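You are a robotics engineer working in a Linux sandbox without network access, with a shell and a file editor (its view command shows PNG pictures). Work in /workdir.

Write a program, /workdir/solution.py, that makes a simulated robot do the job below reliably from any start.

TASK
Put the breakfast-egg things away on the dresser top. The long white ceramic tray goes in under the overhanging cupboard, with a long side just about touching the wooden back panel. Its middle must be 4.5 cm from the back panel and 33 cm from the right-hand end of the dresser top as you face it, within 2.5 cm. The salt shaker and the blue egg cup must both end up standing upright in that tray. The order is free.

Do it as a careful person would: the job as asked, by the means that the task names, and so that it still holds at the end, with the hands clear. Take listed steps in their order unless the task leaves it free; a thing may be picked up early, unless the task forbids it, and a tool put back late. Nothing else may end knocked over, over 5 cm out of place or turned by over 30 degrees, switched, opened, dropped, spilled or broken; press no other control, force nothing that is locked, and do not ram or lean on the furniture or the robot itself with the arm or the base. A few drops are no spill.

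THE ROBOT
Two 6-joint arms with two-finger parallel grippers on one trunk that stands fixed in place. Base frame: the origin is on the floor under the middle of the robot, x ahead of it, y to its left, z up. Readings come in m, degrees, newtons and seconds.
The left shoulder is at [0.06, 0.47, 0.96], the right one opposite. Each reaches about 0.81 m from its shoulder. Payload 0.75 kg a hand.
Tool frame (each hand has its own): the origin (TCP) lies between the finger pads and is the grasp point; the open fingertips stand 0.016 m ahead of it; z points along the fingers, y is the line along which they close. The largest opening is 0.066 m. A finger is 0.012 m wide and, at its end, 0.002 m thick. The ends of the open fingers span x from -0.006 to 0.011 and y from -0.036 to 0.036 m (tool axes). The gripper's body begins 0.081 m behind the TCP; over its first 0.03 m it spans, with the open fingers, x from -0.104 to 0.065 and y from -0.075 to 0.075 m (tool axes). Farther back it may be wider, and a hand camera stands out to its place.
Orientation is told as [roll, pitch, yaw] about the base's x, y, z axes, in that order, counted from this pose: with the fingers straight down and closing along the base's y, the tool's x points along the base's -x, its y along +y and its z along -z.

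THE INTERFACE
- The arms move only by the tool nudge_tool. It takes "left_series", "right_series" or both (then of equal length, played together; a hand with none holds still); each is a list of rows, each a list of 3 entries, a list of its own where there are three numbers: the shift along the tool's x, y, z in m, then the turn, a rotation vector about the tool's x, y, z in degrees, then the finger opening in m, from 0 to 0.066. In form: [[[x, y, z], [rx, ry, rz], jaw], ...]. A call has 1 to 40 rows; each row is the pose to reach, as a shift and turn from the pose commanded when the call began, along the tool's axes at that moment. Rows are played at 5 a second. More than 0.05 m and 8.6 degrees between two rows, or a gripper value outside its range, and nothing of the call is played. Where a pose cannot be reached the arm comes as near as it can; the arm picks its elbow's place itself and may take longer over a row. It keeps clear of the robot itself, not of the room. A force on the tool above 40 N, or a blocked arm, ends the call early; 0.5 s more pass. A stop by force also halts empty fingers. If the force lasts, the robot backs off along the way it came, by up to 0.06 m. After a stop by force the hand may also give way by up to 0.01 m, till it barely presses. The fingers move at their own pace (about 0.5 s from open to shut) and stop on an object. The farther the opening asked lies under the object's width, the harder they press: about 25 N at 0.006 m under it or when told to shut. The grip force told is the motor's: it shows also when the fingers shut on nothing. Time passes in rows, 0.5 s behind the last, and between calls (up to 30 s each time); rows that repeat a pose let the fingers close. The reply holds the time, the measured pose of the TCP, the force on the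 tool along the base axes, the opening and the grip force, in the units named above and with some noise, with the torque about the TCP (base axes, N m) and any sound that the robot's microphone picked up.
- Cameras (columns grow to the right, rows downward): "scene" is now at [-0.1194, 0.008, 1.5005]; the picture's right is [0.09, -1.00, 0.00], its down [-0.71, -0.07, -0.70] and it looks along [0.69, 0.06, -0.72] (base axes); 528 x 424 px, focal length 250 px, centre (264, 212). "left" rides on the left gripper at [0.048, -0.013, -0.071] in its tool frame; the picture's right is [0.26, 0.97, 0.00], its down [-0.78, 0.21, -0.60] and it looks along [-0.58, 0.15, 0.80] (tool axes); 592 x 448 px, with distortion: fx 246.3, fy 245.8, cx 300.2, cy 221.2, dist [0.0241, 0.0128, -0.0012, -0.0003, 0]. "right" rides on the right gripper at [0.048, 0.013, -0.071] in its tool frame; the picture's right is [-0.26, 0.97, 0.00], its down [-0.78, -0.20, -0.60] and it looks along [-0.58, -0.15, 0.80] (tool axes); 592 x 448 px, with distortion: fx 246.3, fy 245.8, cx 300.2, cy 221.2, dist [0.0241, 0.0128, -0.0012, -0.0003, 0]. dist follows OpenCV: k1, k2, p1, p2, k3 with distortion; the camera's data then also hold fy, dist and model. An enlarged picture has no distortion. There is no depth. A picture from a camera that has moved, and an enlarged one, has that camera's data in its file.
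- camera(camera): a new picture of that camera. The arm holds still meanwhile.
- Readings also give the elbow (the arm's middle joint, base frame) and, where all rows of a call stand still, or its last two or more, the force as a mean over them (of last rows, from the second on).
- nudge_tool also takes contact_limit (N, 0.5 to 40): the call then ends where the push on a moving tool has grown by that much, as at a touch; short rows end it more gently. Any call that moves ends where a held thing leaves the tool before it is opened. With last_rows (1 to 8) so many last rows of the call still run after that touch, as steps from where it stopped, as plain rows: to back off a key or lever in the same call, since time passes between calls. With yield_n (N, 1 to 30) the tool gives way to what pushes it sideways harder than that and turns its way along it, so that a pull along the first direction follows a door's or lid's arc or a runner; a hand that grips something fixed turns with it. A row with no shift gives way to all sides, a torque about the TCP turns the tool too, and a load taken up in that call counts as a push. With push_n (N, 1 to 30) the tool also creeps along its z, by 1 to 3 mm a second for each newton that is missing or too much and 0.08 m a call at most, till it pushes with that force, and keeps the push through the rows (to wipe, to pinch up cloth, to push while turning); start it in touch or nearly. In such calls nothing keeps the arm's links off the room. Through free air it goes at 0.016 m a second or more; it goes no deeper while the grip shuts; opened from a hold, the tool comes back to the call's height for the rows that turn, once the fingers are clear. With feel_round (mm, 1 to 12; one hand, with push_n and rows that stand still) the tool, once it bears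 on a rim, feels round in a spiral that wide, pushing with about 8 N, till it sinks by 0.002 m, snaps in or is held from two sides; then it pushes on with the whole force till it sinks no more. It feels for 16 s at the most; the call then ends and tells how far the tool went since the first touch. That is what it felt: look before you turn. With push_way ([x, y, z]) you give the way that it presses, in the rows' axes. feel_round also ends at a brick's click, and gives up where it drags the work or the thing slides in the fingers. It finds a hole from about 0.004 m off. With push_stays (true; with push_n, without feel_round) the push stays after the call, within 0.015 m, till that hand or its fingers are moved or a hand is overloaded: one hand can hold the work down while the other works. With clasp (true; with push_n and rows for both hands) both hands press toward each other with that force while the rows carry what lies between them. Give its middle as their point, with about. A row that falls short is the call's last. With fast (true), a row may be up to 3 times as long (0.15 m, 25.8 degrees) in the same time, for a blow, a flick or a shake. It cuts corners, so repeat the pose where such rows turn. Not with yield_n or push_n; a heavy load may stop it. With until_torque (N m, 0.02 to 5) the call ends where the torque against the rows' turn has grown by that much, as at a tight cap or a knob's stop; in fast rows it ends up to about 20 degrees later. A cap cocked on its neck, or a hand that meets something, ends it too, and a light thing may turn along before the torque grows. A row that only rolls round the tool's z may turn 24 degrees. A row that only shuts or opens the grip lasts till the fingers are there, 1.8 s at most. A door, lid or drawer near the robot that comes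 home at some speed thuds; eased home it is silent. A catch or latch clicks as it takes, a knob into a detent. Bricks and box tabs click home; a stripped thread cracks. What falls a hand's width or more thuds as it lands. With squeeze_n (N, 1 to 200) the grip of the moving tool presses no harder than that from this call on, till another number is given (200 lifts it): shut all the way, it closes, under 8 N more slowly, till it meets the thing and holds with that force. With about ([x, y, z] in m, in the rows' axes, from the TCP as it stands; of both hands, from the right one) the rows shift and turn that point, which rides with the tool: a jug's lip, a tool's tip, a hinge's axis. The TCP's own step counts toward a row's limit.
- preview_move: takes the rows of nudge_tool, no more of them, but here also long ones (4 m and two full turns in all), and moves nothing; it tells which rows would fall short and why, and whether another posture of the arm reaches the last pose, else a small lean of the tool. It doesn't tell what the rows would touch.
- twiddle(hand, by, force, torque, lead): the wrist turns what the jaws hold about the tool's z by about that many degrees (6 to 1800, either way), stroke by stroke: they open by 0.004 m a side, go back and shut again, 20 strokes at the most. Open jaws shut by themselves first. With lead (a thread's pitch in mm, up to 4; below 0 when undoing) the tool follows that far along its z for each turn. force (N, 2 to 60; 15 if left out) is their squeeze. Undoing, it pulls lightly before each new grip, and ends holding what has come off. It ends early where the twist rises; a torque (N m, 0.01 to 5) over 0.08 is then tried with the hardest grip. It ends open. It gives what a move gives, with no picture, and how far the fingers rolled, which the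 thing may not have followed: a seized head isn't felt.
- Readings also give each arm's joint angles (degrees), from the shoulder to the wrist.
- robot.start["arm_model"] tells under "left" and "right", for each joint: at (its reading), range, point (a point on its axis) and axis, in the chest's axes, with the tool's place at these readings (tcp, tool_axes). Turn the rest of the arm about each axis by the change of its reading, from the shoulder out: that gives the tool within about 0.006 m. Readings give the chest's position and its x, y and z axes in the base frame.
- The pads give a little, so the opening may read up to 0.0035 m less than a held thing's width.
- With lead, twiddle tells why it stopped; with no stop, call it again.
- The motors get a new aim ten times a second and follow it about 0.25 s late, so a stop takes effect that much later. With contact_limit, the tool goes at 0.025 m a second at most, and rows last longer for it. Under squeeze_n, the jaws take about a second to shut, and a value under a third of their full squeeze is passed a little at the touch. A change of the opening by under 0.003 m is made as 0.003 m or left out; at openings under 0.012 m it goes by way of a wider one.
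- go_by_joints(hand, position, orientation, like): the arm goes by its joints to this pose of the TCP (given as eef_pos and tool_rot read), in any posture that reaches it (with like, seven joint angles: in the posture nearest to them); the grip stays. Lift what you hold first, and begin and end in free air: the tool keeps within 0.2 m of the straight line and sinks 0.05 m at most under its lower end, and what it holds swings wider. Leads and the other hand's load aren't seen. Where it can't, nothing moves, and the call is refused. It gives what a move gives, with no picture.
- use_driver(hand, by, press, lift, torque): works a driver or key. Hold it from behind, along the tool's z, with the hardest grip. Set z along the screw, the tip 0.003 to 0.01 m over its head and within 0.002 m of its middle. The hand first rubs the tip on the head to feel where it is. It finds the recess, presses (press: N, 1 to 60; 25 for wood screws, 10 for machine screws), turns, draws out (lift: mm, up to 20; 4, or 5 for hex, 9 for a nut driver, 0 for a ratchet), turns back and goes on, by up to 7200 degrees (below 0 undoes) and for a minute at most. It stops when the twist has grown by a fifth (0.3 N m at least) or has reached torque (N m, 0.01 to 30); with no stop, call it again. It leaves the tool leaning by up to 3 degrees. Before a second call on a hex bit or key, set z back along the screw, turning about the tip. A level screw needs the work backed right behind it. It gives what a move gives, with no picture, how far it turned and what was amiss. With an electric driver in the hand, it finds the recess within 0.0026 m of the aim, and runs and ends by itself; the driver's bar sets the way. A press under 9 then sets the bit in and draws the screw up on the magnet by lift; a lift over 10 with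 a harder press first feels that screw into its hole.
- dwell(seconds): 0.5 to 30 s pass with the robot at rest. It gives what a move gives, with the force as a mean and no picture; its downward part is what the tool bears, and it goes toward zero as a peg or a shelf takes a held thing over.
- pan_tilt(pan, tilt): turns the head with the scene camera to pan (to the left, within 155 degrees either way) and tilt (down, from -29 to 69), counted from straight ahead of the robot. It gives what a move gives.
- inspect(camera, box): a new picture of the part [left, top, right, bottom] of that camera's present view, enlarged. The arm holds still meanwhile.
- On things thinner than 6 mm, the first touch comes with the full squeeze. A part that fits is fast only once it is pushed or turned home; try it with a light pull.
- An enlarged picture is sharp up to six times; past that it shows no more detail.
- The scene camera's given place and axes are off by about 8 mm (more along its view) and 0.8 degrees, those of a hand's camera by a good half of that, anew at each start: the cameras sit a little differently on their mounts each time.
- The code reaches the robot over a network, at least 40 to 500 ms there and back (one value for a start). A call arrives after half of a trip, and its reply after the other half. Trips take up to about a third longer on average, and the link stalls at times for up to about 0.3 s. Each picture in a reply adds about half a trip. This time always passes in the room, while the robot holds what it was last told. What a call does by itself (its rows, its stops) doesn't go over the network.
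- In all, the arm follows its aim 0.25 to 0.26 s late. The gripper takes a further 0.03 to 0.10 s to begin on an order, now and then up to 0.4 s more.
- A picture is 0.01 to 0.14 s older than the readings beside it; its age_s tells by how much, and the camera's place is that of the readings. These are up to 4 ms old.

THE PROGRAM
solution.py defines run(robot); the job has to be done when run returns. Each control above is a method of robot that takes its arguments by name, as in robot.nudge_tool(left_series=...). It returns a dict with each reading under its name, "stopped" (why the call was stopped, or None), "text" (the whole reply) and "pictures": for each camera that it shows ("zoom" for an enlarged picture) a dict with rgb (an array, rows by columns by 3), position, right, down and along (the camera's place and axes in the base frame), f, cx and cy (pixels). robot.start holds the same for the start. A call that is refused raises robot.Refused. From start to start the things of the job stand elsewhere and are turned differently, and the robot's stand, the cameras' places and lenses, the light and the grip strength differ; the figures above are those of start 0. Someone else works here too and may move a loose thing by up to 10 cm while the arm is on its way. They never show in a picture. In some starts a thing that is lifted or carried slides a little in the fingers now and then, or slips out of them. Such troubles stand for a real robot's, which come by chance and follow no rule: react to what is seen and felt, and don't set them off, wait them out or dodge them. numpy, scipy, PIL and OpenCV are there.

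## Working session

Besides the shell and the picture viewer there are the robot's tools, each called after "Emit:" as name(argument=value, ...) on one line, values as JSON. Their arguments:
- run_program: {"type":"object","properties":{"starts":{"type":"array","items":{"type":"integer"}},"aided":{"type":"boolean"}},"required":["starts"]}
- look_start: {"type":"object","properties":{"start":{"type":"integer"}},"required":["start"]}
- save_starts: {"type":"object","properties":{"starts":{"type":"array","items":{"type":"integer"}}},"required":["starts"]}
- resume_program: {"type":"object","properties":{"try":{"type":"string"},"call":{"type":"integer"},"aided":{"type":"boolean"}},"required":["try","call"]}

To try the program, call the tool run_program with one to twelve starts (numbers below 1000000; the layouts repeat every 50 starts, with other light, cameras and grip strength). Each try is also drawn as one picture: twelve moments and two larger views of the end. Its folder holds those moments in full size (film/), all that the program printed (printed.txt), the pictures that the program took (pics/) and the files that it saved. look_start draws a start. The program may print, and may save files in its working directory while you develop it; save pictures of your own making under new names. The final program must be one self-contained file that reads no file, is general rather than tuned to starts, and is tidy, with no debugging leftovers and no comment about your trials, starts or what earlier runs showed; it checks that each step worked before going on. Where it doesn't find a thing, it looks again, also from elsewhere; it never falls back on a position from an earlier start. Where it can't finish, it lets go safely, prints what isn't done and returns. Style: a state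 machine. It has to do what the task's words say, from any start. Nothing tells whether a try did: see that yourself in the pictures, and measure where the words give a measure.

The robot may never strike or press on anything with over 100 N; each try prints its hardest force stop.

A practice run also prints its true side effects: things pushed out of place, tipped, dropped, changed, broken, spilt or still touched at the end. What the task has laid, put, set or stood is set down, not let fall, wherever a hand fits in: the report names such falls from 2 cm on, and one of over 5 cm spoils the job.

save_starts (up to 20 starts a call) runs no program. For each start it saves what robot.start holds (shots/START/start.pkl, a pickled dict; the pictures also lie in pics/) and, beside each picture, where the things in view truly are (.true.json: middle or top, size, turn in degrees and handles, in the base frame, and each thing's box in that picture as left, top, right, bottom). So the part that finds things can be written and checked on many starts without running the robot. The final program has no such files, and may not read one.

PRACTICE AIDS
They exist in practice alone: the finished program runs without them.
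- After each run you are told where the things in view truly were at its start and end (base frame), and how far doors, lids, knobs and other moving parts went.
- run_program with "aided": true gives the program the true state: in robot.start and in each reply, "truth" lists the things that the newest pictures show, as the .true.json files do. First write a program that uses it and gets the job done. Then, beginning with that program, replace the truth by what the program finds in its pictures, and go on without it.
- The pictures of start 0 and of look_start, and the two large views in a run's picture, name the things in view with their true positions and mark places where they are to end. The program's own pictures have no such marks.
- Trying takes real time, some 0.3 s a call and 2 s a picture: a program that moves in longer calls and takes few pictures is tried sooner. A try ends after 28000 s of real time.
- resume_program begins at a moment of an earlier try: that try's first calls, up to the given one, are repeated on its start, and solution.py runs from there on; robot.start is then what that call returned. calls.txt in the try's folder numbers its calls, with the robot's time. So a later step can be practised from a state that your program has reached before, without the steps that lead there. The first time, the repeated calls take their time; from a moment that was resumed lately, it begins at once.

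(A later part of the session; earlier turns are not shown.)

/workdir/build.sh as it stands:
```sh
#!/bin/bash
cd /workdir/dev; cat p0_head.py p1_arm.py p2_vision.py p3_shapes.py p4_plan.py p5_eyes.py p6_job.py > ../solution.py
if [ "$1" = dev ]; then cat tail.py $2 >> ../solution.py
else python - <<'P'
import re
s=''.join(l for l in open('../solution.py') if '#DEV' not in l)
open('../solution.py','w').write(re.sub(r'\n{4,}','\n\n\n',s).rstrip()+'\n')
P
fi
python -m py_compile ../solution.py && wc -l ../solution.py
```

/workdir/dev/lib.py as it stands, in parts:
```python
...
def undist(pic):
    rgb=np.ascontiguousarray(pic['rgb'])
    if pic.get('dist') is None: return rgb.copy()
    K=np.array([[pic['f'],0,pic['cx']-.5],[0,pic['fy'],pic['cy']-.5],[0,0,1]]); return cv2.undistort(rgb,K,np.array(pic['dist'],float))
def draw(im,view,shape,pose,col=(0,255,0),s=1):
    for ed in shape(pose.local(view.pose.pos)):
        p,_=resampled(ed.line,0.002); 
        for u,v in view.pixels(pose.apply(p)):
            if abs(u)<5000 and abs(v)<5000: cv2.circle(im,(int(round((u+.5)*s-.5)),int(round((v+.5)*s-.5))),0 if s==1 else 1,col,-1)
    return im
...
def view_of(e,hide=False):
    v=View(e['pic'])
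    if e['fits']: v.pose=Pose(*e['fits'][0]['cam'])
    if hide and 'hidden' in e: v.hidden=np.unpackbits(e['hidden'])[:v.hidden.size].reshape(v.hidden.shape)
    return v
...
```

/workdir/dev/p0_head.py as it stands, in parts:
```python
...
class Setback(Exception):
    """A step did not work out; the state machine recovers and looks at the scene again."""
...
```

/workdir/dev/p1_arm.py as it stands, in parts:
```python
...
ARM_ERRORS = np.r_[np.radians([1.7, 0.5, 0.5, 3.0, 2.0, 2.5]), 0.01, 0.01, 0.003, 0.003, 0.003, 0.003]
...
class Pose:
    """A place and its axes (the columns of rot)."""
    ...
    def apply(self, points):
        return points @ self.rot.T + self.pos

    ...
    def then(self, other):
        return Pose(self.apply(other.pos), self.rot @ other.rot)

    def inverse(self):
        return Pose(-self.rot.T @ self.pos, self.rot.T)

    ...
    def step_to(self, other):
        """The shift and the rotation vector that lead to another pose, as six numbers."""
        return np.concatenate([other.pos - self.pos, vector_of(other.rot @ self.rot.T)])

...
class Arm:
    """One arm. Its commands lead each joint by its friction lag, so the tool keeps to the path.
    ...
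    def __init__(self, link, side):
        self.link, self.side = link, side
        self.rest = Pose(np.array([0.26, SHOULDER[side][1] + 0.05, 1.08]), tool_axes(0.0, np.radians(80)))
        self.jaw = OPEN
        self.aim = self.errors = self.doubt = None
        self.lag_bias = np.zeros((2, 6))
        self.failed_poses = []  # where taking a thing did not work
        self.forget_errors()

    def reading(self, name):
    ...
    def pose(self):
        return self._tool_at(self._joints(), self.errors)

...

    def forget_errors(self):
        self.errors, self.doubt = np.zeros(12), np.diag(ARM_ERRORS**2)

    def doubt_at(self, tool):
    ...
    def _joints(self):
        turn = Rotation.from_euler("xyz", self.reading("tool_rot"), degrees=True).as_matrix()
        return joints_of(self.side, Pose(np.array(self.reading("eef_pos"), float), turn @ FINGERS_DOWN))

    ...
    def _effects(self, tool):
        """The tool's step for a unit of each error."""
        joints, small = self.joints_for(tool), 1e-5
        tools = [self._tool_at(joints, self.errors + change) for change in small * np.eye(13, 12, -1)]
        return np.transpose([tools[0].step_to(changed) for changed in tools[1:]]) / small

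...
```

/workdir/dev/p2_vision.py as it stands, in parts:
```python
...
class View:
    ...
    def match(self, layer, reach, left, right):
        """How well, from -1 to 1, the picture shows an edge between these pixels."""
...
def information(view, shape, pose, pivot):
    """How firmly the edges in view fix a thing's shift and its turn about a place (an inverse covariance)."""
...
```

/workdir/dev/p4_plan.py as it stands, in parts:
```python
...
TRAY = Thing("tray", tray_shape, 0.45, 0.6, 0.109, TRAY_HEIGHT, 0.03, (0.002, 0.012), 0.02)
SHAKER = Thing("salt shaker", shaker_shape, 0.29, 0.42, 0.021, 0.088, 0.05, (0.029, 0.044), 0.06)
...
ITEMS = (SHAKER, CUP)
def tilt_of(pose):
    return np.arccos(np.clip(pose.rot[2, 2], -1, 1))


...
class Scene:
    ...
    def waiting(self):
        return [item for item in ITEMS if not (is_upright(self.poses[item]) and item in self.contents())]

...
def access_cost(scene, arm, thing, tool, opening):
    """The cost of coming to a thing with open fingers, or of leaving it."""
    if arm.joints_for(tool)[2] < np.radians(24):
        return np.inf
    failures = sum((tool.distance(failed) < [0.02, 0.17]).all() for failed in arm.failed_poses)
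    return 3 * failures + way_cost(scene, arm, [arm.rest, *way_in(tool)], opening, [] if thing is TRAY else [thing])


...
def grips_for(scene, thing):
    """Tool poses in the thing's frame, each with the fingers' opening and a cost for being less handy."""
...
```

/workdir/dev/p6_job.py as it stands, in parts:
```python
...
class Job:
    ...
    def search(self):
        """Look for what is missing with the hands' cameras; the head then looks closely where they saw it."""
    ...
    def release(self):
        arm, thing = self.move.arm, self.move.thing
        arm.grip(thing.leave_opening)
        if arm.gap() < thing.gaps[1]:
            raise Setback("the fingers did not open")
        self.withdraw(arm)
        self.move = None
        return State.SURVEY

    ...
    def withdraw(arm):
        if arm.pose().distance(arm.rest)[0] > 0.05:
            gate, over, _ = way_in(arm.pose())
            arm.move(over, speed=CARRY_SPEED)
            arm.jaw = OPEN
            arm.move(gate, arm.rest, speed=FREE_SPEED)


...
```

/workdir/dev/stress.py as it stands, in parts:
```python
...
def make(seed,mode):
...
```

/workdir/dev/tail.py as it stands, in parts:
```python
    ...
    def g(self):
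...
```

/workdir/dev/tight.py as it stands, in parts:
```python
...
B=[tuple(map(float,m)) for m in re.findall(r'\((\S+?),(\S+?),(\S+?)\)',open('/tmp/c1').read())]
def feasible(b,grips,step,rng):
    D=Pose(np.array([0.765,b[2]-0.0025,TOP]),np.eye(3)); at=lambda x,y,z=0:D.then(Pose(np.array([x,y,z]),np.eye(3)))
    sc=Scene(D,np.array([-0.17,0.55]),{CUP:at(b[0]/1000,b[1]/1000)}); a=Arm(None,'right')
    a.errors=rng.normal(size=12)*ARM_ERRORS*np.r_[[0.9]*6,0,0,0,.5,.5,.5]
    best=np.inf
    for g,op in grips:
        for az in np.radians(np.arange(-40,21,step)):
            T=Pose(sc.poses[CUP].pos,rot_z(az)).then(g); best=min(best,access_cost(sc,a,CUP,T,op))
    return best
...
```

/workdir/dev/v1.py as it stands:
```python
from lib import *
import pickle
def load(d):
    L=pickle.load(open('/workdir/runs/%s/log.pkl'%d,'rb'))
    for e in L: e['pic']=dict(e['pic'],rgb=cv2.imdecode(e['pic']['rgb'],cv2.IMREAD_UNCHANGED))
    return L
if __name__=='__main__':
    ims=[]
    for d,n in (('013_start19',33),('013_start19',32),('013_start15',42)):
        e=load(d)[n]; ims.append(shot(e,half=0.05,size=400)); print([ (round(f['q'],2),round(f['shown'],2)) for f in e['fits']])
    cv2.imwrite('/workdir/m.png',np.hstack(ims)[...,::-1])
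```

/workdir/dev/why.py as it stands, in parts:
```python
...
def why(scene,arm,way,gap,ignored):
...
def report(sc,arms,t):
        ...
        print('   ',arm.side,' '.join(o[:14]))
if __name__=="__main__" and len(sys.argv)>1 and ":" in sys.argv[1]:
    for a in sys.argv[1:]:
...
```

```bash
cd /workdir/dev; export OMP_NUM_THREADS=1; grep -B3 -A1 "chi39.4" ../runs/021_start53/dev.txt | cut -c1-160; cat > t.py <<'E'
from v1 import *
ims=[]
for d,n in (('026_start32',25),('027_start82',25),('027_start132',35)):
    e=load(d)[n]; v=view_of(e); im=undist(e['pic']); f0=e['fits'][0]; f=max(e['fits'],key=lambda f:f['q'])
    im=(255*(im/255.)**0.7).astype(np.uint8)
    draw(im,v,shaker_shape,Pose(*f0['guess']),(255,0,0)); draw(im,v,shaker_shape,Pose(*f['pose']),(0,255,0)); ims.append(im[40:400,100:500])
    print(d,[round(f['q'],2) for f in e['fits']],1000*(Pose(*f['pose']).apply(SHAKER.grip_point)-Pose(*f0['guess']).apply(SHAKER.grip_point)),np.degrees(tilt_of(Pose(*f['pose']))))
cv2.imwrite('/workdir/m.png',np.hstack(ims)[...,::-1])
E
python t.py; for d in 026_start32 027_start82 027_start132; do grep "align\|dresser" ../runs/$d/dev.txt | head -12 | cut -c1-110; echo; done
```

```text
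  89.7   PLAN salt shaker/r p58 az43>38 n4 [386.9 -34.0 895.0] c0.9 cpu0
  89.7 APPROACH
  94.5   move r [356.0 -194.6 1015.0] err [0.9 0.3 3.0] rot0.5 bend97 F [0.9, -1.8, 4.4]
  94.5   #32 align shaker q0.46 s1.00 chi39.4 REJECTED
  94.5 SETBACK the hand does not see the salt shaker where it was
026_start32 [np.float64(0.43), np.float64(0.43)] [-2.95699976 19.04816768 -8.56450358] 0.713060621062368
027_start82 [np.float64(0.19), np.float64(0.01), np.float64(0.01), np.float64(0.03), np.float64(-0.0), np.float64(0.0), np.float64(0.02), np.float64(0.07), np.float64(0.17), np.float64(0.05), np.float64(0.19)] [ 2.63495001 18.56407385  2.06808902] 0.338611942459174
027_start132 [np.float64(0.44), np.float64(0.44)] [-1.9018587  15.19393235 -8.75245246] 0.38510570390920534
   9.9   dresser [738.3 -234.3 890.0] -0.30 q0.85 caddies [-135.0 610.0]
  47.8   #11 align tray q0.77 s0.98 chi4.7 [-23.4 5.9 -2.5] rot2.6
  50.5   #13 align tray q0.80 s0.82 chi1.5 [-0.7 -1.6 -0.3] rot0.4
  54.3   #14 align tray q0.79 s0.53 chi1.5 [-2.6 -0.4 1.1] rot0.5
  57.9   #16 align tray q0.69 s0.29 chi1.0 [-0.8 -0.1 -0.2] rot0.3
  93.3   #25 align shaker q0.43 s1.00 chi25.7 REJECTED
 113.3   #29 align shaker q0.46 s1.00 chi3.0 [-27.0 -9.5 4.0] rot2.1
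 133.4   #35 align shaker q0.45 s1.00 chi0.1 [-0.4 -0.3 0.6] rot0.3
 136.6   #37 align shaker q0.46 s1.00 chi0.4 [-1.9 0.0 -0.8] rot0.5
 140.1   #39 align shaker q0.43 s1.00 chi0.2 [-0.7 0.3 -0.3] rot0.2
 172.9   #46 align shaker q0.45 s1.00 chi0.1 [0.3 0.2 0.3] rot0.1
 177.6   #48 align shaker q0.44 s1.00 chi0.0 [-0.1 0.1 -0.2] rot0.0

  10.5   dresser [766.8 -230.1 890.0] -0.05 q0.85 caddies [-135.0 610.0]
  46.6   #11 align tray q0.80 s0.85 chi1.3 [-1.2 8.8 -1.7] rot1.6
  49.1   #13 align tray q0.81 s0.80 chi0.3 [0.6 -0.0 0.2] rot0.2
  53.1   #14 align tray q0.80 s0.49 chi1.6 [-2.2 -0.6 1.6] rot0.5
  56.8   #16 align tray q0.68 s0.26 chi0.9 [0.3 -0.0 0.0] rot0.1
  92.3   #25 align shaker q0.19 s1.00 chi19.0 REJECTED
 113.2   #29 align shaker q0.48 s1.00 chi1.0 [-3.7 -8.5 7.0] rot1.7
 115.8   #31 align shaker q0.47 s1.00 chi0.2 [0.1 0.2 0.9] rot0.3
 118.9   #32 align shaker q0.48 s1.00 chi0.2 [-0.5 -0.2 -0.3] rot0.2
 122.6   #34 align shaker q0.43 s1.00 chi0.2 [0.3 -0.1 -0.8] rot0.0
 132.2   #39 align tray q0.83 s0.40 chi1.5 [-0.5 0.0 -1.6] rot1.3
 135.6   #41 align tray q0.82 s0.31 chi1.0 [-1.0 0.2 -1.1] rot0.4

   9.2   dresser [766.9 -220.1 890.0] 0.13 q0.84 caddies [-135.0 605.0]
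  42.9   #11 align tray q0.78 s0.98 chi2.1 [-1.1 17.3 -4.2] rot1.8
  45.2   #13 align tray q0.81 s0.81 chi0.8 [-0.1 -0.6 0.6] rot0.4
  48.8   #14 align tray q0.18 s0.57 chi10.6 REJECTED
  87.9   #20 align tray q0.77 s0.98 chi2.4 [-0.1 18.2 -4.0] rot1.4
  90.3   #22 align tray q0.80 s0.82 chi0.9 [-0.4 -1.0 0.4] rot0.3
  94.1   #23 align tray q0.79 s0.60 chi1.8 [-2.7 -0.5 1.2] rot0.5
  97.4   #25 align tray q0.46 s0.41 chi4.7 [-0.8 -0.2 -2.0] rot0.7
  99.8   #27 align tray q0.49 s0.41 chi1.0 [0.1 -0.2 1.4] rot0.1
 132.5   #35 align shaker q0.44 s1.00 chi19.3 REJECTED
 151.7   #39 align shaker q0.46 s1.00 chi0.4 [-2.6 -0.8 4.5] rot0.6
 154.9   #41 align shaker q0.44 s1.00 chi0.1 [-1.0 -0.4 -0.3] rot0.3
```

View /workdir/m.png

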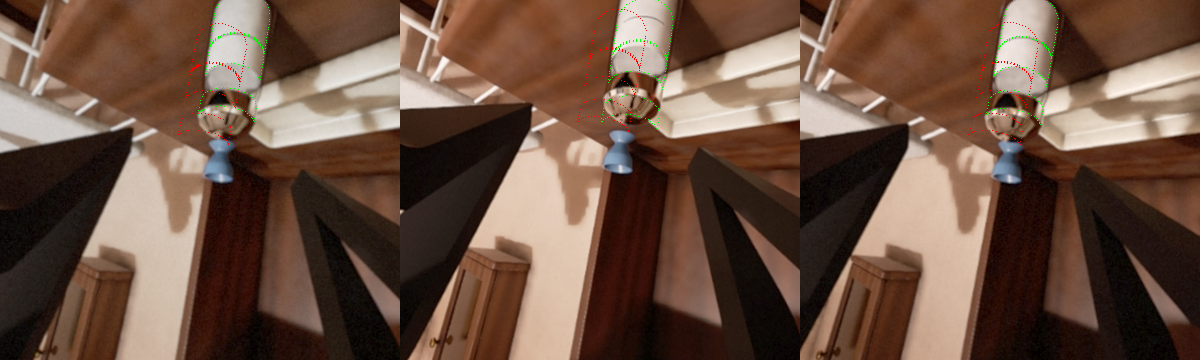

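```bash
cd /workdir/dev; export OMP_NUM_THREADS=1; cat > t.py <<'E'
from v1 import *
class Lk: pass
for d,n in (('026_start32',25),('027_start132',35),('021_start53',32)):
    L=load(d); e=L[n]; v=view_of(e); f0=e['fits'][0]; f=max(e['fits'],key=lambda f:f['q'])
    lk=Lk(); lk.readings=e['r']; arm=Arm(lk,e['cam']); tool=arm.pose(); G,P=Pose(*f0['guess']),Pose(*f['pose'])
    step=tool.step_to(G.then(P.inverse()).then(tool)); I=information(v,shaker_shape,P,tool.pos); E=arm._effects(tool)
    print(d,'joints',np.degrees(arm._joints()).round(),'chi0 %.0f'%(step@I@step),(step*[1e3,1e3,1e3,57,57,57]).round(1))
    for k in range(6):
        a=E[:,k]; x=a@I@step/(a@I@a); r=step-a*x; print('   j%d %.1f deg chi %.0f'%(k,np.degrees(x),r@I@r))
    for m in range(n-1,0,-1):
        if L[m]['cam']==e['cam']: lk.readings=L[m]['r']; print('  before',np.degrees(arm._joints()).round()); break
E
python t.py; cat /tmp/s3.txt | tail -n +7
```

```text
026_start32 joints [-54.  22.  82.  -2.  36.   5.] chi0 1776 [  2.2 -18.7   8.4  -0.2  -0.7  -0.6]
   j0 -0.9 deg chi 1440
   j1 -2.3 deg chi 558
   j2 -1.9 deg chi 404
   j3 -3.1 deg chi 1282
   j4 -3.8 deg chi 375
   j5 -15.8 deg chi 1029
  before [-19.  55.  48. -46.  66.  88.]
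027_start132 joints [-55.  22.  82.   1.  36.  -1.] chi0 1297 [  2.  -14.3   8.6  -0.4  -0.1  -0.6]
   j0 -0.8 deg chi 1034
   j1 -1.9 deg chi 376
   j2 -1.6 deg chi 263
   j3 -1.8 deg chi 1130
   j4 -3.3 deg chi 202
   j5 -0.2 deg chi 1297
  before [-22.  44.  68. -49.  60.  92.]
021_start53 joints [46.  7. 97. -4. 44.  3.] chi0 1870 [-6.8 15.6 12.6  0.7 -0.2  1.3]
   j0 2.1 deg chi 698
   j1 -2.1 deg chi 1407
   j2 -1.5 deg chi 1089
   j3 3.2 deg chi 1077
   j4 -3.2 deg chi 829
   j5 6.2 deg chi 1706
  before [ 71.  57.  44. -50.  58.  76.]
```

```bash
cd /workdir/dev; python - <<'E'
s=open('p1_arm.py').read()
s=s.replace('''        self.aim = self.errors = self.doubt = None
''','''        self.aim = None
        self.errors, self.doubt = np.zeros(12), np.diag(ARM_ERRORS**2)
''')
s=s.replace('''        self.failed_poses = []  # where taking a thing did not work
        self.forget_errors()
''','''        self.failed_poses = []  # where taking a thing did not work
''')
s=s.replace('''    def forget_errors(self):
        self.errors, self.doubt = np.zeros(12), np.diag(ARM_ERRORS**2)
''','''    def forget_errors(self, share=1.0):
        """Forget all or some of what was learnt: the errors change with the posture."""
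        self.errors = self.errors * np.sqrt(1 - share)
        self.doubt = (1 - share) * self.doubt + share * np.diag(ARM_ERRORS**2)
''')
open('p1_arm.py','w').write(s)
s=open('p6_job.py').read()
s=s.replace('''            raise Setback("the fingers did not open")
        self.withdraw(arm)
''','''            raise Setback("the fingers did not open")
        self.withdraw(arm)
        arm.forget_errors(0.15)
''')
open('p6_job.py','w').write(s)
E
sleep 400; cat /tmp/s3.txt
```

```text
lying 12 False 27s tra(-333,318,y0) sal(-334,263) egg(-220,200,L-43) oy-0.22 | salt/r p50 az33>39 b55 c0.8
lying 27 False 27s tra(-279,358,y0) sal(-175,94,L5) egg(-278,301) oy-0.22 | egg /l p58 az-52>-42 b51 c1.2
lying 28 False 95s tra(-355,400,y0) sal(-273,224,L-66) egg(-354,342) oy-0.22 | tray/l p52 az0>0 b74 c1.4 | egg /r p42 az25>44 b45 c3.1
lying 29 False 57s tra(-297,310,y0) sal(-298,250) egg(-228,146,L-65) oy-0.22 | salt/r p50 az35>36 b49 c0.9
lying 30 False 40s tra(-374,315,y0) sal(-373,264) egg(-247,268,L-21) oy-0.22 | salt/r p50 az43>42 b66 c0.9
lying 35 False 31s tra(-277,409,y0) sal(-242,110,L-53) egg(-281,431) oy-0.22 | egg /l p58 az-45>-16 b46 c1.4
```

```bash
ps aux | grep stress | head; cat /tmp/s3.txt | tail -3; cd /workdir/dev; cat why.py | head -30
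```

```text
agent     8748  0.0  0.0   4320  2648 ?        S    16:56   0:00 grep stress
lying 29 False 57s tra(-297,310,y0) sal(-298,250) egg(-228,146,L-65) oy-0.22 | salt/r p50 az35>36 b49 c0.9
lying 30 False 40s tra(-374,315,y0) sal(-373,264) egg(-247,268,L-21) oy-0.22 | salt/r p50 az43>42 b66 c0.9
lying 35 False 31s tra(-277,409,y0) sal(-242,110,L-53) egg(-281,431) oy-0.22 | egg /l p58 az-45>-16 b46 c1.4
exec(open('/workdir/dev/stress.py').read().split("if __name__")[0])
def why(scene,arm,way,gap,ignored):
    tools=sampled(way); c,r,j=arm_spheres(arm,tools,gap); _,lean,bend,roll,pitch,twist=d=np.degrees(j); o=[]
    if bend.min()<24: return 'far'
    if bend.max()>150: o.append('near')
    if lean.max()>78: o.append('lean')
    if pitch.min()<=8: o.append('sing')
    if pitch.max()>=122: o.append('wp%.0f'%pitch.max())
    if np.abs(roll).max()>168: o.append('roll')
    if np.abs(twist).max()>168: o.append('twist')
    if np.abs(np.diff(d)).max()>40: o.append('jump')
    h=(c[...,2]-r).min()-TOP
    if h<0.002: o.append('top%.0f'%(1000*h))
    local=scene.dresser.local(c)
    for n,(lo,hi) in {**FURNITURE,'caddies':([*scene.caddies,0],[0,FAR,0.16])}.items():
        x=(outside(np.maximum(lo-local,local-hi))-r).min()
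        if x<0.003 and n not in ignored: o.append('%s%.0f'%(n[:4],1000*x))
    for t,p in scene.poses.items():
        x=(distance_from(t,p.local(c))-r).min()
        if t not in ignored and x<(0 if t is TRAY else 0.004): o.append('%s%.0f'%(t.name[:3],1000*x))
    return ','.join(o) or 'OK'
def report(sc,arms,t):
    print(where(sc),t.name)
    for arm in arms:
        o=[]
        for g,op,_ in grips_for(sc,t):
            for st,_ in stances(t,arm,sc.poses[t]):
                T=st.then(g); w=why(sc,arm,[arm.rest,*way_in(T)],op,[] if t is TRAY else [t]); z=T.rot[:,2]
                if w!='far' and w.count(',')<2: o.append('a%.0fp%.0f%s:%s'%(np.degrees(np.arctan2(z[1],z[0])),np.degrees(np.arcsin(-z[2])),'f' if T.rot[2,0]>0 else '',w))
        print('   ',arm.side,' '.join(o[:14]))
```

```bash
cd /workdir/dev; export OMP_NUM_THREADS=1; cat > ly.py <<'E'
exec(open('/workdir/dev/why.py').read())
def scene_of(seed,txt):
    import re
    sc,arms,rng=make(seed,'lying'); D=sc.dresser
    m=re.match(r'tra\((-?\d+),(-?\d+)',txt); sc.poses[TRAY]=D.then(Pose(np.array([int(m[1]),int(m[2]),0])/1e3,np.eye(3)))
    for t in ITEMS:
        m=re.search(t.name[:3]+r'\((-?\d+),(-?\d+)\)',txt)
        if m: sc.poses[t]=D.then(Pose(np.array([int(m[1]),int(m[2]),5])/1e3,np.eye(3)))
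    return sc,arms,rng
CASES=[(int(l.split()[1]),' '.join(l.split()[4:7])) for l in open('/tmp/s3.txt') if 'False' in l]
if __name__=='__main__':
  for seed,txt in CASES:
    sc,arms,rng=scene_of(seed,txt); t=sc.waiting()[0]; report(sc,arms,t)
    print('   feasible',[(a.side[0],round(np.degrees(np.arcsin(-g.rot[2,2]))),round(access_cost(sc,a,t,sc.poses[t].then(g),op),1)) for a in arms for g,op,_ in grips_for(sc,t) if np.isfinite(access_cost(sc,a,t,sc.poses[t].then(g),op))])
E
python ly.py; tail -2 /tmp/s3.txt
```

```text
tra(-333,318,y0) sal(-334,263) egg(-220,200,L-43) oy-0.22 egg cup
    left a-43p37:tra-6,sal-17 a-55p35:tra-4,sal-12 a-32p35:tra-8,sal-28 a-55p35f:top-6,sal-8 a-43p52:sal-15 a-62p50:top2,sal3 a-24p50:top2,sal-22 a-62p50f:twist,sal-2
    right 
   feasible []
tra(-279,358,y0) sal(-175,94,L5) egg(-278,301) oy-0.22 salt shaker
    left 
    right a5p43:side1 a-8p41:top-1 a18p41:top-1,side-8 a-8p41f:twist,jump a18p41f:side-4 a5p58:side-5 a-17p55:top-2 a27p55:top-2,side-27 a27p55f:top1,side-7 a44p68:top-2,side-37
   feasible []
tra(-355,400,y0) sal(-273,224,L-66) egg(-354,342) oy-0.22 salt shaker
    left a-66p43:tra-1,egg-9 a-78p41:top-1,egg-4 a-66p43f:tra-8,egg-27 a-78p41f:tra-10,egg-24 a-53p41f:tra-6,egg-29 a-66p58:OK a-87p55:top-2 a-44p55:top-2 a-66p58f:egg-12 a-87p55f:top1,egg-8 a-44p55f:top1,egg-13 a-26p68:top-2 a-26p68f:top-0
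    right a88p58f:top1 a88p58:top-2 a95p50f:top2 a95p50:top-2 a101p40f:side-3 a101p40:top-1,side-6 a104p31f:top-22,side-20 a104p31:top0,side-23
   feasible [('l', -35, np.float64(0.6))]
tra(-297,310,y0) sal(-298,250) egg(-228,146,L-65) oy-0.22 egg cup
    left a-65p37:tra-7,sal-30 a-53p35:tra-4,sal-31 a-65p37f:top-5,sal-29 a-76p35f:top-6,sal-20 a-53p35f:top-6,sal-36
    right a84p64f:side-18 a84p64:top1 a94p55f:side-19 a94p55:top2,side-17 a100p46f:side-23 a100p46:side-23 a105p37f:top-2,side-29 a105p37:side-24
   feasible []
tra(-374,315,y0) sal(-373,264) egg(-247,268,L-21) oy-0.22 egg cup
    left a-21p37:tra-7,sal-20 a-33p35:tra-10,sal-13 a-9p35:tra-8,sal-29 a-21p52:sal-1 a-40p50:top2 a-2p50:top2,sal-20 a-40p50f:twist,jump a-21p67:OK a-53p63:top1 a-53p63f:twist,jump
    right 
   feasible [('l', -20, np.float64(1.4))]
tra(-277,409,y0) sal(-242,110,L-53) egg(-281,431) oy-0.22 salt shaker
    left 
    right a-31p55:top-2 a-31p55f:top1 a-13p68:top-2 a-13p68f:top-0 a49p75f:top-1,side1 a49p75:top-1 a101p58f:top1,side-23 a101p58:top-2,side-24 a109p50f:top2,side-23 a109p50:top-2,side-22
   feasible []
lying 30 False 40s tra(-374,315,y0) sal(-373,264) egg(-247,268,L-21) oy-0.22 | salt/r p50 az43>42 b66 c0.9
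lying 35 False 31s tra(-277,409,y0) sal(-242,110,L-53) egg(-281,431) oy-0.22 | egg /l p58 az-45>-16 b46 c1.4
```

```bash
cd /workdir; tail -1 /tmp/s3.txt; pkill -f stress.py; cat dev/patch2.py; ./build.sh dev patch2.py
```

```text
lying 72 False 21s tra(-358,414,y0) sal(-358,272,L-43) egg(-362,356) oy-0.22 | egg /r p42 az67>60 b40 c4.4
_carry0 = Job.carry
_done = []
def _carry(self):
    m = self.move; rng = np.random.default_rng(int(1e4 * self.link.robot.start['left_eef_pos'][1]) % 1000 + 7)
    want = [SHAKER, CUP, CUP][rng.integers(3)]
    if not _done and m.thing is want:
        _done.append(1); arm = m.arm
        up = m.route[1]; mid = up.toward(m.route[-2], rng.uniform(0, 0.9))
        arm.move(up.then(m.grip), mid.then(m.grip), speed=CARRY_SPEED)
        t = mid.then(m.grip); pitch = np.degrees(np.arcsin(-t.rot[2, 2]))
        axis = rot_z(rng.uniform(-1.2, 1.2)) @ t.rot[:, 1]
        arm.move(Pose(t.pos - 0.012 * UP, rot_of(axis * np.radians(42)) @ t.rot), speed=CARRY_SPEED)
        arm.grip(0.066); arm.move(arm.pose().shifted(0.04 * UP), speed=CARRY_SPEED); arm.grip(0.0)
        _say('TOPPLED', m.thing.name)
        self.check_hold()
    return _carry0(self)
Job.carry = _carry
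1714 ../solution.py
```

Emit:
run_program(starts=[182,73,74,76,80,81,83,87], aided=true)

```text
start 182: the program ran to its end; ended at 382 s after 187 calls; force stops 1, the hardest at 40 N; side effects: none; picture: runs/028_start182/film.png
truly, at the start (base frame, m): boiled potato dish middle [0.619, 0.162, 0.902], turned 0.0 degrees; dresser top top [0.536, 0.4, 0.89], turned -90.0 degrees; salt shaker middle [0.404, 0.0, 0.934], turned 109.0 degrees; egg cup middle [0.57, -0.155, 0.916], turned -13.0 degrees; wine glass middle [0.601, 0.133, 1.334], turned -103.0 degrees; wine glass middle [0.601, 0.242, 1.334], turned -104.0 degrees; wine glass middle [0.598, 0.032, 1.334], turned -77.0 degrees; wine glass middle [0.598, 0.34, 1.334], turned -95.0 degrees; wine glass middle [0.602, -0.068, 1.334], turned -81.0 degrees; right dresser drawer middle [0.476, 0.1, 0.774], slid to 0.0 (shut 0.0, open 0.272)
truly, at the end (base frame, m): boiled potato dish middle [0.723, 0.107, 0.902], turned 0.0 degrees; dresser top top [0.536, 0.4, 0.89], turned -90.0 degrees; salt shaker middle [0.723, 0.131, 0.939], turned 121.0 degrees; egg cup middle [0.724, 0.052, 0.921], turned 95.0 degrees; green coffee cup middle [0.591, 0.56, 1.292], turned -91.0 degrees; left dresser drawer middle [0.476, 0.7, 0.774], slid to 0.0 (shut 0.0, open 0.272); pasta caddy lid middle [0.683, 0.58, 1.015], turned to -0.0 degrees (shut 0.0, open 100.0); tea caddy lid middle [0.683, 0.43, 0.995], turned to -0.0 degrees (shut 0.0, open 100.0)
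truly, parts that move: right dresser drawer slides from 0 (shut) to 272 (open) mm: 0 at the start, 0 to 0 on the way, 0 at the end; left dresser drawer slides from 0 (shut) to 272 (open) mm: 0 at the start, 0 to 0 on the way, 0 at the end; pasta caddy lid turns from 0 (shut) to 100 (open) degrees: -0 at the start, -0 to -0 on the way, -0 at the end; tea caddy lid turns from 0 (shut) to 100 (open) degrees: -0 at the start, -0 to -0 on the way, -0 at the end
APPROACH: the hand does not see the tray where it was
CARRY: the right arm was stopped in row 5 (right hand): the force on the tool passed its limit at 40 N (the readings are from after the stop); the commanded pose is now the measured one
The tray is in its place, with the salt shaker and the egg cup standing in it.

start 73: the program ran to its end; ended at 339 s after 244 calls; force stops 0; side effects: egg cup tipped; picture: runs/028_start73/film.png
truly, at the start (base frame, m): boiled potato dish middle [0.535, 0.097, 0.902], turned 0.0 degrees; dresser top top [0.536, 0.4, 0.89], turned -90.0 degrees; salt shaker middle [0.382, -0.076, 0.934], turned -148.0 degrees; egg cup middle [0.485, -0.098, 0.916], turned -66.0 degrees; sugar caddy lid middle [0.582, 0.73, 0.995], turned to -0.0 degrees (shut 0.0, open 100.0); flour caddy lid middle [0.583, 0.88, 1.045], turned to -0.0 degrees (shut 0.0, open 100.0); sugar caddy middle [0.585, 0.73, 0.94], turned -90.0 degrees; pasta caddy lid middle [0.582, 0.58, 1.015], turned to -0.0 degrees (shut 0.0, open 100.0); flour caddy middle [0.585, 0.88, 0.965], turned -90.0 degrees; pasta caddy middle [0.585, 0.58, 0.95], turned -90.0 degrees; left dresser drawer middle [0.476, 0.7, 0.774], slid to 0.0 (shut 0.0, open 0.272); saucer middle [0.634, 0.699, 1.274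], turned -93.0 degrees; saucer middle [0.634, 0.699, 1.281], turned -93.0 degrees; saucer middle [0.634, 0.699, 1.288], turned -93.0 degrees; green coffee cup middle [0.591, 0.56, 1.292], turned -91.0 degrees; saucer middle [0.634, 0.699, 1.295], turned -93.0 degrees
truly, at the end (base frame, m): boiled potato dish middle [0.41, 0.037, 0.902], turned 0.0 degrees; dresser top top [0.536, 0.4, 0.89], turned -90.0 degrees; salt shaker middle [0.412, 0.063, 0.939], turned -124.0 degrees; egg cup middle [0.513, -0.044, 0.912], turned -95.0 degrees; pasta caddy lid middle [0.582, 0.58, 1.015], turned to -0.0 degrees (shut 0.0, open 100.0); tea caddy lid middle [0.582, 0.43, 0.995], turned to -0.0 degrees (shut 0.0, open 100.0); pasta caddy middle [0.585, 0.58, 0.95], turned -90.0 degrees; tea caddy middle [0.585, 0.43, 0.94], turned -90.0 degrees; green coffee cup middle [0.591, 0.56, 1.292], turned -91.0 degrees; sugar caddy lid middle [0.582, 0.73, 0.995], turned to -0.0 degrees (shut 0.0, open 100.0); left dresser drawer middle [0.476, 0.7, 0.774], slid to 0.0 (shut 0.0, open 0.272); sugar caddy middle [0.585, 0.73, 0.94], turned -90.0 degrees
truly, parts that move: sugar caddy lid turns from 0 (shut) to 100 (open) degrees: -0 at the start, -0 to -0 on the way, -0 at the end; flour caddy lid turns from 0 (shut) to 100 (open) degrees: -0 at the start, -0 to -0 on the way, -0 at the end; pasta caddy lid turns from 0 (shut) to 100 (open) degrees: -0 at the start, -0 to -0 on the way, -0 at the end; left dresser drawer slides from 0 (shut) to 272 (open) mm: 0 at the start, 0 to 0 on the way, 0 at the end; tea caddy lid turns from 0 (shut) to 100 (open) degrees: -0 at the start, -0 to -0 on the way, -0 at the end; right dresser drawer slides from 0 (shut) to 272 (open) mm: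 0 at the start, 0 to 0 on the way, 0 at the end
CARRY: the egg cup is not in the fingers
APPROACH: the hand does not see the egg cup where it was
APPROACH: the hand does not see the egg cup where it was
APPROACH: the hand does not see the egg cup where it was
APPROACH: the hand does not see the egg cup where it was
APPROACH: the hand does not see the egg cup where it was
APPROACH: the hand does not see the egg cup where it was
APPROACH: the hand does not see the egg cup where it was
APPROACH: the hand does not see the egg cup where it was
APPROACH: the hand does not see the egg cup where it was
APPROACH: the hand does not see the egg cup where it was
APPROACH: the hand does not see the egg cup where it was
Not done: the egg cup does not stand in the tray.
Not done: the tray is not in its place.

start 74: the program ran to its end; ended at 516 s after 234 calls; force stops 0; side effects: salt shaker tipped; salt shaker was dropped, not set down; picture: runs/028_start74/film.png
truly, at the start (base frame, m): boiled potato dish middle [0.467, 0.166, 0.902], turned 0.0 degrees; dresser top top [0.536, 0.45, 0.89], turned -90.0 degrees; salt shaker middle [0.419, 0.019, 0.934], turned 142.0 degrees; egg cup middle [0.555, -0.035, 0.916], turned -32.0 degrees; right dresser drawer middle [0.476, 0.15, 0.774], slid to 0.0 (shut 0.0, open 0.272); wine glass middle [0.601, 0.183, 1.334], turned -103.0 degrees; wine glass middle [0.601, 0.292, 1.334], turned -104.0 degrees; wine glass middle [0.598, 0.082, 1.334], turned -77.0 degrees; wine glass middle [0.598, 0.39, 1.334], turned -95.0 degrees; wine glass middle [0.602, -0.018, 1.334], turned -81.0 degrees; tea caddy lid middle [0.697, 0.48, 0.995], turned to -0.0 degrees (shut 0.0, open 100.0)
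truly, at the end (base frame, m): boiled potato dish middle [0.462, 0.162, 0.902], turned -2.0 degrees; dresser top top [0.536, 0.45, 0.89], turned -90.0 degrees; salt shaker middle [0.5, -0.022, 0.909], turned 108.0 degrees; egg cup middle [0.556, -0.036, 0.916], turned -31.0 degrees; green coffee cup middle [0.591, 0.61, 1.292], turned -91.0 degrees; left dresser drawer middle [0.476, 0.75, 0.774], slid to 0.0 (shut 0.0, open 0.272); wine glass middle [0.598, 0.39, 1.334], turned -95.0 degrees; tea caddy lid middle [0.697, 0.48, 0.995], turned to -0.0 degrees (shut 0.0, open 100.0)
truly, parts that move: right dresser drawer slides from 0 (shut) to 272 (open) mm: 0 at the start, 0 to 0 on the way, 0 at the end; tea caddy lid turns from 0 (shut) to 100 (open) degrees: -0 at the start, -0 to -0 on the way, -0 at the end; left dresser drawer slides from 0 (shut) to 272 (open) mm: 0 at the start, 0 to 0 on the way, 0 at the end
CARRY: the salt shaker is not in the fingers
CHOOSE: no safe move was found
CHOOSE: no safe move was found
CHOOSE: no safe move was found
CHOOSE: no safe move was found
CHOOSE: no safe move was found
CHOOSE: no safe move was found
CHOOSE: no safe move was found
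CHOOSE: no safe move was found
CHOOSE: no safe move was found
CHOOSE: no safe move was found
CHOOSE: no safe move was found
Not done: the salt shaker does not stand in the tray.
Not done: the egg cup does not stand in the tray.
Not done: the tray is not in its place.

start 76: the program ran to its end; ended at 230 s after 160 calls; force stops 0; side effects: none; picture: runs/028_start76/film.png
truly, at the start (base frame, m): boiled potato dish middle [0.533, 0.06, 0.902], turned 0.0 degrees; dresser top top [0.536, 0.4, 0.89], turned -90.0 degrees; salt shaker middle [0.423, -0.129, 0.934], turned -94.0 degrees; egg cup middle [0.485, -0.117, 0.916], turned -2.0 degrees; right dresser drawer middle [0.476, 0.1, 0.774], slid to 0.0 (shut 0.0, open 0.272); wine glass middle [0.601, 0.133, 1.334], turned -103.0 degrees; wine glass middle [0.601, 0.242, 1.334], turned -104.0 degrees; wine glass middle [0.598, 0.032, 1.334], turned -77.0 degrees; wine glass middle [0.602, -0.068, 1.334], turned -81.0 degrees; tea caddy lid middle [0.647, 0.388, 0.995], turned to -0.0 degrees (shut 0.0, open 100.0); wine glass middle [0.598, 0.34, 1.334], turned -95.0 degrees; tea caddy middle [0.65, 0.388, 0.94], turned -90.0 degrees
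truly, at the end (base frame, m): boiled potato dish middle [0.722, 0.109, 0.902], turned 1.0 degrees; dresser top top [0.536, 0.4, 0.89], turned -90.0 degrees; salt shaker middle [0.722, 0.133, 0.939], turned -80.0 degrees; egg cup middle [0.723, 0.052, 0.921], turned 149.0 degrees; green coffee cup middle [0.591, 0.56, 1.292], turned -91.0 degrees; pasta caddy lid middle [0.647, 0.538, 1.015], turned to -0.0 degrees (shut 0.0, open 100.0); left dresser drawer middle [0.476, 0.7, 0.774], slid to 0.0 (shut 0.0, open 0.272); pasta caddy middle [0.65, 0.538, 0.95], turned -90.0 degrees; tea caddy lid middle [0.647, 0.388, 0.995], turned to -0.0 degrees (shut 0.0, open 100.0); sugar caddy lid middle [0.647, 0.688, 0.995], turned to -0.0 degrees (shut 0.0, open 100.0)
truly, parts that move: right dresser drawer slides from 0 (shut) to 272 (open) mm: 0 at the start, 0 to 0 on the way, 0 at the end; tea caddy lid turns from 0 (shut) to 100 (open) degrees: -0 at the start, -0 to -0 on the way, -0 at the end; pasta caddy lid turns from 0 (shut) to 100 (open) degrees: -0 at the start, -0 to -0 on the way, -0 at the end; left dresser drawer slides from 0 (shut) to 272 (open) mm: 0 at the start, 0 to 0 on the way, 0 at the end; sugar caddy lid turns from 0 (shut) to 100 (open) degrees: -0 at the start, -0 to -0 on the way, -0 at the end
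CARRY: the egg cup is not in the fingers
The tray is in its place, with the salt shaker and the egg cup standing in it.

start 80: the program ran to its end; ended at 240 s after 135 calls; force stops 0; side effects: none; picture: runs/028_start80/film.png
truly, at the start (base frame, m): boiled potato dish middle [0.469, 0.194, 0.902], turned 0.0 degrees; dresser top top [0.536, 0.45, 0.89], turned -90.0 degrees; salt shaker middle [0.5, -0.018, 0.934], turned -10.0 degrees; egg cup middle [0.359, -0.076, 0.916], turned 171.0 degrees; tea caddy lid middle [0.647, 0.506, 0.995], turned to -0.0 degrees (shut 0.0, open 100.0); wine glass middle [0.598, 0.39, 1.334], turned -95.0 degrees; wine glass middle [0.601, 0.292, 1.334], turned -104.0 degrees; tea caddy middle [0.65, 0.506, 0.94], turned -90.0 degrees; wine glass middle [0.601, 0.182, 1.334], turned -103.0 degrees; green coffee cup middle [0.592, 0.61, 1.292], turned -91.0 degrees; right dresser drawer middle [0.476, 0.15, 0.774], slid to 0.0 (shut 0.0, open 0.272); wine glass middle [0.602, -0.018, 1.334], turned -81.0 degrees; pasta caddy lid middle [0.647, 0.656, 1.015], turned to -0.0 degrees (shut 0.0, open 100.0); wine glass middle [0.598, 0.082, 1.334], turned -77.0 degrees; pasta caddy middle [0.65, 0.656, 0.95], turned -90.0 degrees; green coffee cup middle [0.669, 0.612, 1.292], turned -94.0 degrees
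truly, at the end (base frame, m): boiled potato dish middle [0.723, 0.156, 0.902], turned 0.0 degrees; dresser top top [0.536, 0.45, 0.89], turned -90.0 degrees; salt shaker middle [0.726, 0.109, 0.939], turned -22.0 degrees; egg cup middle [0.726, 0.179, 0.921], turned -178.0 degrees; tea caddy lid middle [0.647, 0.506, 0.995], turned to -0.0 degrees (shut 0.0, open 100.0); green coffee cup middle [0.592, 0.61, 1.292], turned -91.0 degrees; pasta caddy lid middle [0.647, 0.656, 1.015], turned to -0.0 degrees (shut 0.0, open 100.0); tea caddy middle [0.65, 0.506, 0.94], turned -90.0 degrees; pasta caddy middle [0.65, 0.656, 0.95], turned -90.0 degrees; left dresser drawer middle [0.476, 0.75, 0.774], slid to 0.0 (shut 0.0, open 0.272); wine glass middle [0.598, 0.39, 1.334], turned -95.0 degrees
truly, parts that move: tea caddy lid turns from 0 (shut) to 100 (open) degrees: -0 at the start, -0 to -0 on the way, -0 at the end; right dresser drawer slides from 0 (shut) to 272 (open) mm: 0 at the start, 0 to 0 on the way, 0 at the end; pasta caddy lid turns from 0 (shut) to 100 (open) degrees: -0 at the start, -0 to -0 on the way, -0 at the end; left dresser drawer slides from 0 (shut) to 272 (open) mm: 0 at the start, 0 to 0 on the way, 0 at the end
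CARRY: the egg cup is not in the fingers
The tray is in its place, with the salt shaker and the egg cup standing in it.

start 81: the program ran to its end; ended at 329 s after 212 calls; force stops 0; side effects: none; picture: runs/028_start81/film.png
truly, at the start (base frame, m): boiled potato dish middle [0.484, 0.096, 0.902], turned 0.0 degrees; dresser top top [0.536, 0.4, 0.89], turned -90.0 degrees; salt shaker middle [0.347, 0.004, 0.934], turned 163.0 degrees; egg cup middle [0.43, -0.135, 0.916], turned 110.0 degrees; right dresser drawer middle [0.476, 0.1, 0.774], slid to 0.0 (shut 0.0, open 0.272); wine glass middle [0.601, 0.132, 1.334], turned -103.0 degrees; wine glass middle [0.601, 0.242, 1.334], turned -104.0 degrees; wine glass middle [0.598, 0.032, 1.334], turned -77.0 degrees; wine glass middle [0.602, -0.068, 1.334], turned -81.0 degrees; wine glass middle [0.598, 0.34, 1.334], turned -95.0 degrees
truly, at the end (base frame, m): boiled potato dish middle [0.723, 0.109, 0.902], turned 0.0 degrees; dresser top top [0.536, 0.4, 0.89], turned -90.0 degrees; salt shaker middle [0.725, 0.131, 0.939], turned -179.0 degrees; egg cup middle [0.726, 0.053, 0.921], turned -153.0 degrees; green coffee cup middle [0.592, 0.56, 1.292], turned -91.0 degrees; left dresser drawer middle [0.476, 0.7, 0.774], slid to 0.0 (shut 0.0, open 0.272); pasta caddy lid middle [0.686, 0.58, 1.015], turned to -0.0 degrees (shut 0.0, open 100.0)
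truly, parts that move: right dresser drawer slides from 0 (shut) to 272 (open) mm: 0 at the start, 0 to 0 on the way, 0 at the end; left dresser drawer slides from 0 (shut) to 272 (open) mm: 0 at the start, 0 to 0 on the way, 0 at the end; pasta caddy lid turns from 0 (shut) to 100 (open) degrees: -0 at the start, -0 to -0 on the way, -0 at the end; tea caddy lid turns from 0 (shut) to 100 (open) degrees: -0 at the start, -0 to -0 on the way, -0 at the end
CARRY: the egg cup is not in the fingers
The tray is in its place, with the salt shaker and the egg cup standing in it.

start 83: the program ran to its end; ended at 293 s after 203 calls; force stops 0; side effects: none; picture: runs/028_start83/film.png
truly, at the start (base frame, m): boiled potato dish middle [0.376, 0.102, 0.902], turned 0.0 degrees; dresser top top [0.536, 0.4, 0.89], turned -90.0 degrees; salt shaker middle [0.454, -0.095, 0.934], turned 20.0 degrees; egg cup middle [0.537, -0.097, 0.916], turned -91.0 degrees; right dresser drawer middle [0.476, 0.1, 0.774], slid to 0.0 (shut 0.0, open 0.272); wine glass middle [0.601, 0.132, 1.334], turned -103.0 degrees; wine glass middle [0.601, 0.242, 1.334], turned -104.0 degrees; wine glass middle [0.598, 0.032, 1.334], turned -77.0 degrees; wine glass middle [0.602, -0.068, 1.334], turned -81.0 degrees; tea caddy lid middle [0.647, 0.377, 0.995], turned to -0.0 degrees (shut 0.0, open 100.0); wine glass middle [0.598, 0.34, 1.334], turned -95.0 degrees; tea caddy middle [0.65, 0.377, 0.94], turned -90.0 degrees
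truly, at the end (base frame, m): boiled potato dish middle [0.722, 0.107, 0.902], turned 1.0 degrees; dresser top top [0.536, 0.4, 0.89], turned -90.0 degrees; salt shaker middle [0.723, 0.134, 0.939], turned 29.0 degrees; egg cup middle [0.723, 0.051, 0.921], turned 69.0 degrees; green coffee cup middle [0.592, 0.56, 1.292], turned -91.0 degrees; pasta caddy lid middle [0.647, 0.527, 1.015], turned to -0.0 degrees (shut 0.0, open 100.0); left dresser drawer middle [0.476, 0.7, 0.774], slid to 0.0 (shut 0.0, open 0.272); pasta caddy middle [0.65, 0.527, 0.95], turned -90.0 degrees; sugar caddy lid middle [0.648, 0.677, 0.995], turned to -0.0 degrees (shut 0.0, open 100.0); tea caddy lid middle [0.647, 0.377, 0.995], turned to -0.0 degrees (shut 0.0, open 100.0)
truly, parts that move: right dresser drawer slides from 0 (shut) to 272 (open) mm: 0 at the start, 0 to 0 on the way, 0 at the end; tea caddy lid turns from 0 (shut) to 100 (open) degrees: -0 at the start, -0 to -0 on the way, -0 at the end; pasta caddy lid turns from 0 (shut) to 100 (open) degrees: -0 at the start, -0 to -0 on the way, -0 at the end; left dresser drawer slides from 0 (shut) to 272 (open) mm: 0 at the start, 0 to 0 on the way, 0 at the end; sugar caddy lid turns from 0 (shut) to 100 (open) degrees: -0 at the start, -0 to -0 on the way, -0 at the end
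CARRY: the egg cup is not in the fingers
The tray is in its place, with the salt shaker and the egg cup standing in it.

start 87: the program ran to its end; ended at 184 s after 134 calls; force stops 0; side effects: none; picture: runs/028_start87/film.png
truly, at the start (base frame, m): boiled potato dish middle [0.513, 0.233, 0.902], turned 0.0 degrees; dresser top top [0.536, 0.45, 0.89], turned -90.0 degrees; salt shaker middle [0.346, 0.067, 0.934], turned 79.0 degrees; egg cup middle [0.375, -0.086, 0.916], turned -100.0 degrees; wine glass middle [0.601, 0.183, 1.334], turned -103.0 degrees; wine glass middle [0.601, 0.292, 1.334], turned -104.0 degrees; wine glass middle [0.602, -0.018, 1.334], turned -81.0 degrees; wine glass middle [0.598, 0.082, 1.334], turned -77.0 degrees; right dresser drawer middle [0.476, 0.15, 0.774], slid to 0.0 (shut 0.0, open 0.272); wine glass middle [0.598, 0.39, 1.334], turned -95.0 degrees
truly, at the end (base frame, m): boiled potato dish middle [0.722, 0.154, 0.902], turned 1.0 degrees; dresser top top [0.536, 0.45, 0.89], turned -90.0 degrees; salt shaker middle [0.724, 0.102, 0.939], turned 87.0 degrees; egg cup middle [0.724, 0.181, 0.921], turned -70.0 degrees; pasta caddy lid middle [0.647, 0.593, 1.015], turned to -0.0 degrees (shut 0.0, open 100.0); tea caddy lid middle [0.647, 0.443, 0.995], turned to -0.0 degrees (shut 0.0, open 100.0); green coffee cup middle [0.591, 0.61, 1.292], turned -91.0 degrees; pasta caddy middle [0.65, 0.593, 0.95], turned -90.0 degrees; tea caddy middle [0.65, 0.443, 0.94], turned -90.0 degrees; left dresser drawer middle [0.476, 0.75, 0.774], slid to 0.0 (shut 0.0, open 0.272); wine glass middle [0.598, 0.39, 1.334], turned -95.0 degrees; sugar caddy lid middle [0.647, 0.743, 0.995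], turned to -0.0 degrees (shut 0.0, open 100.0)
truly, parts that move: right dresser drawer slides from 0 (shut) to 272 (open) mm: 0 at the start, 0 to 0 on the way, 0 at the end; pasta caddy lid turns from 0 (shut) to 100 (open) degrees: -0 at the start, -0 to -0 on the way, -0 at the end; tea caddy lid turns from 0 (shut) to 100 (open) degrees: -0 at the start, -0 to -0 on the way, -0 at the end; left dresser drawer slides from 0 (shut) to 272 (open) mm: 0 at the start, 0 to 0 on the way, 0 at the end; sugar caddy lid turns from 0 (shut) to 100 (open) degrees: -0 at the start, -0 to -0 on the way, -0 at the end
CARRY: the egg cup is not in the fingers
The tray is in its place, with the salt shaker and the egg cup standing in it.
```

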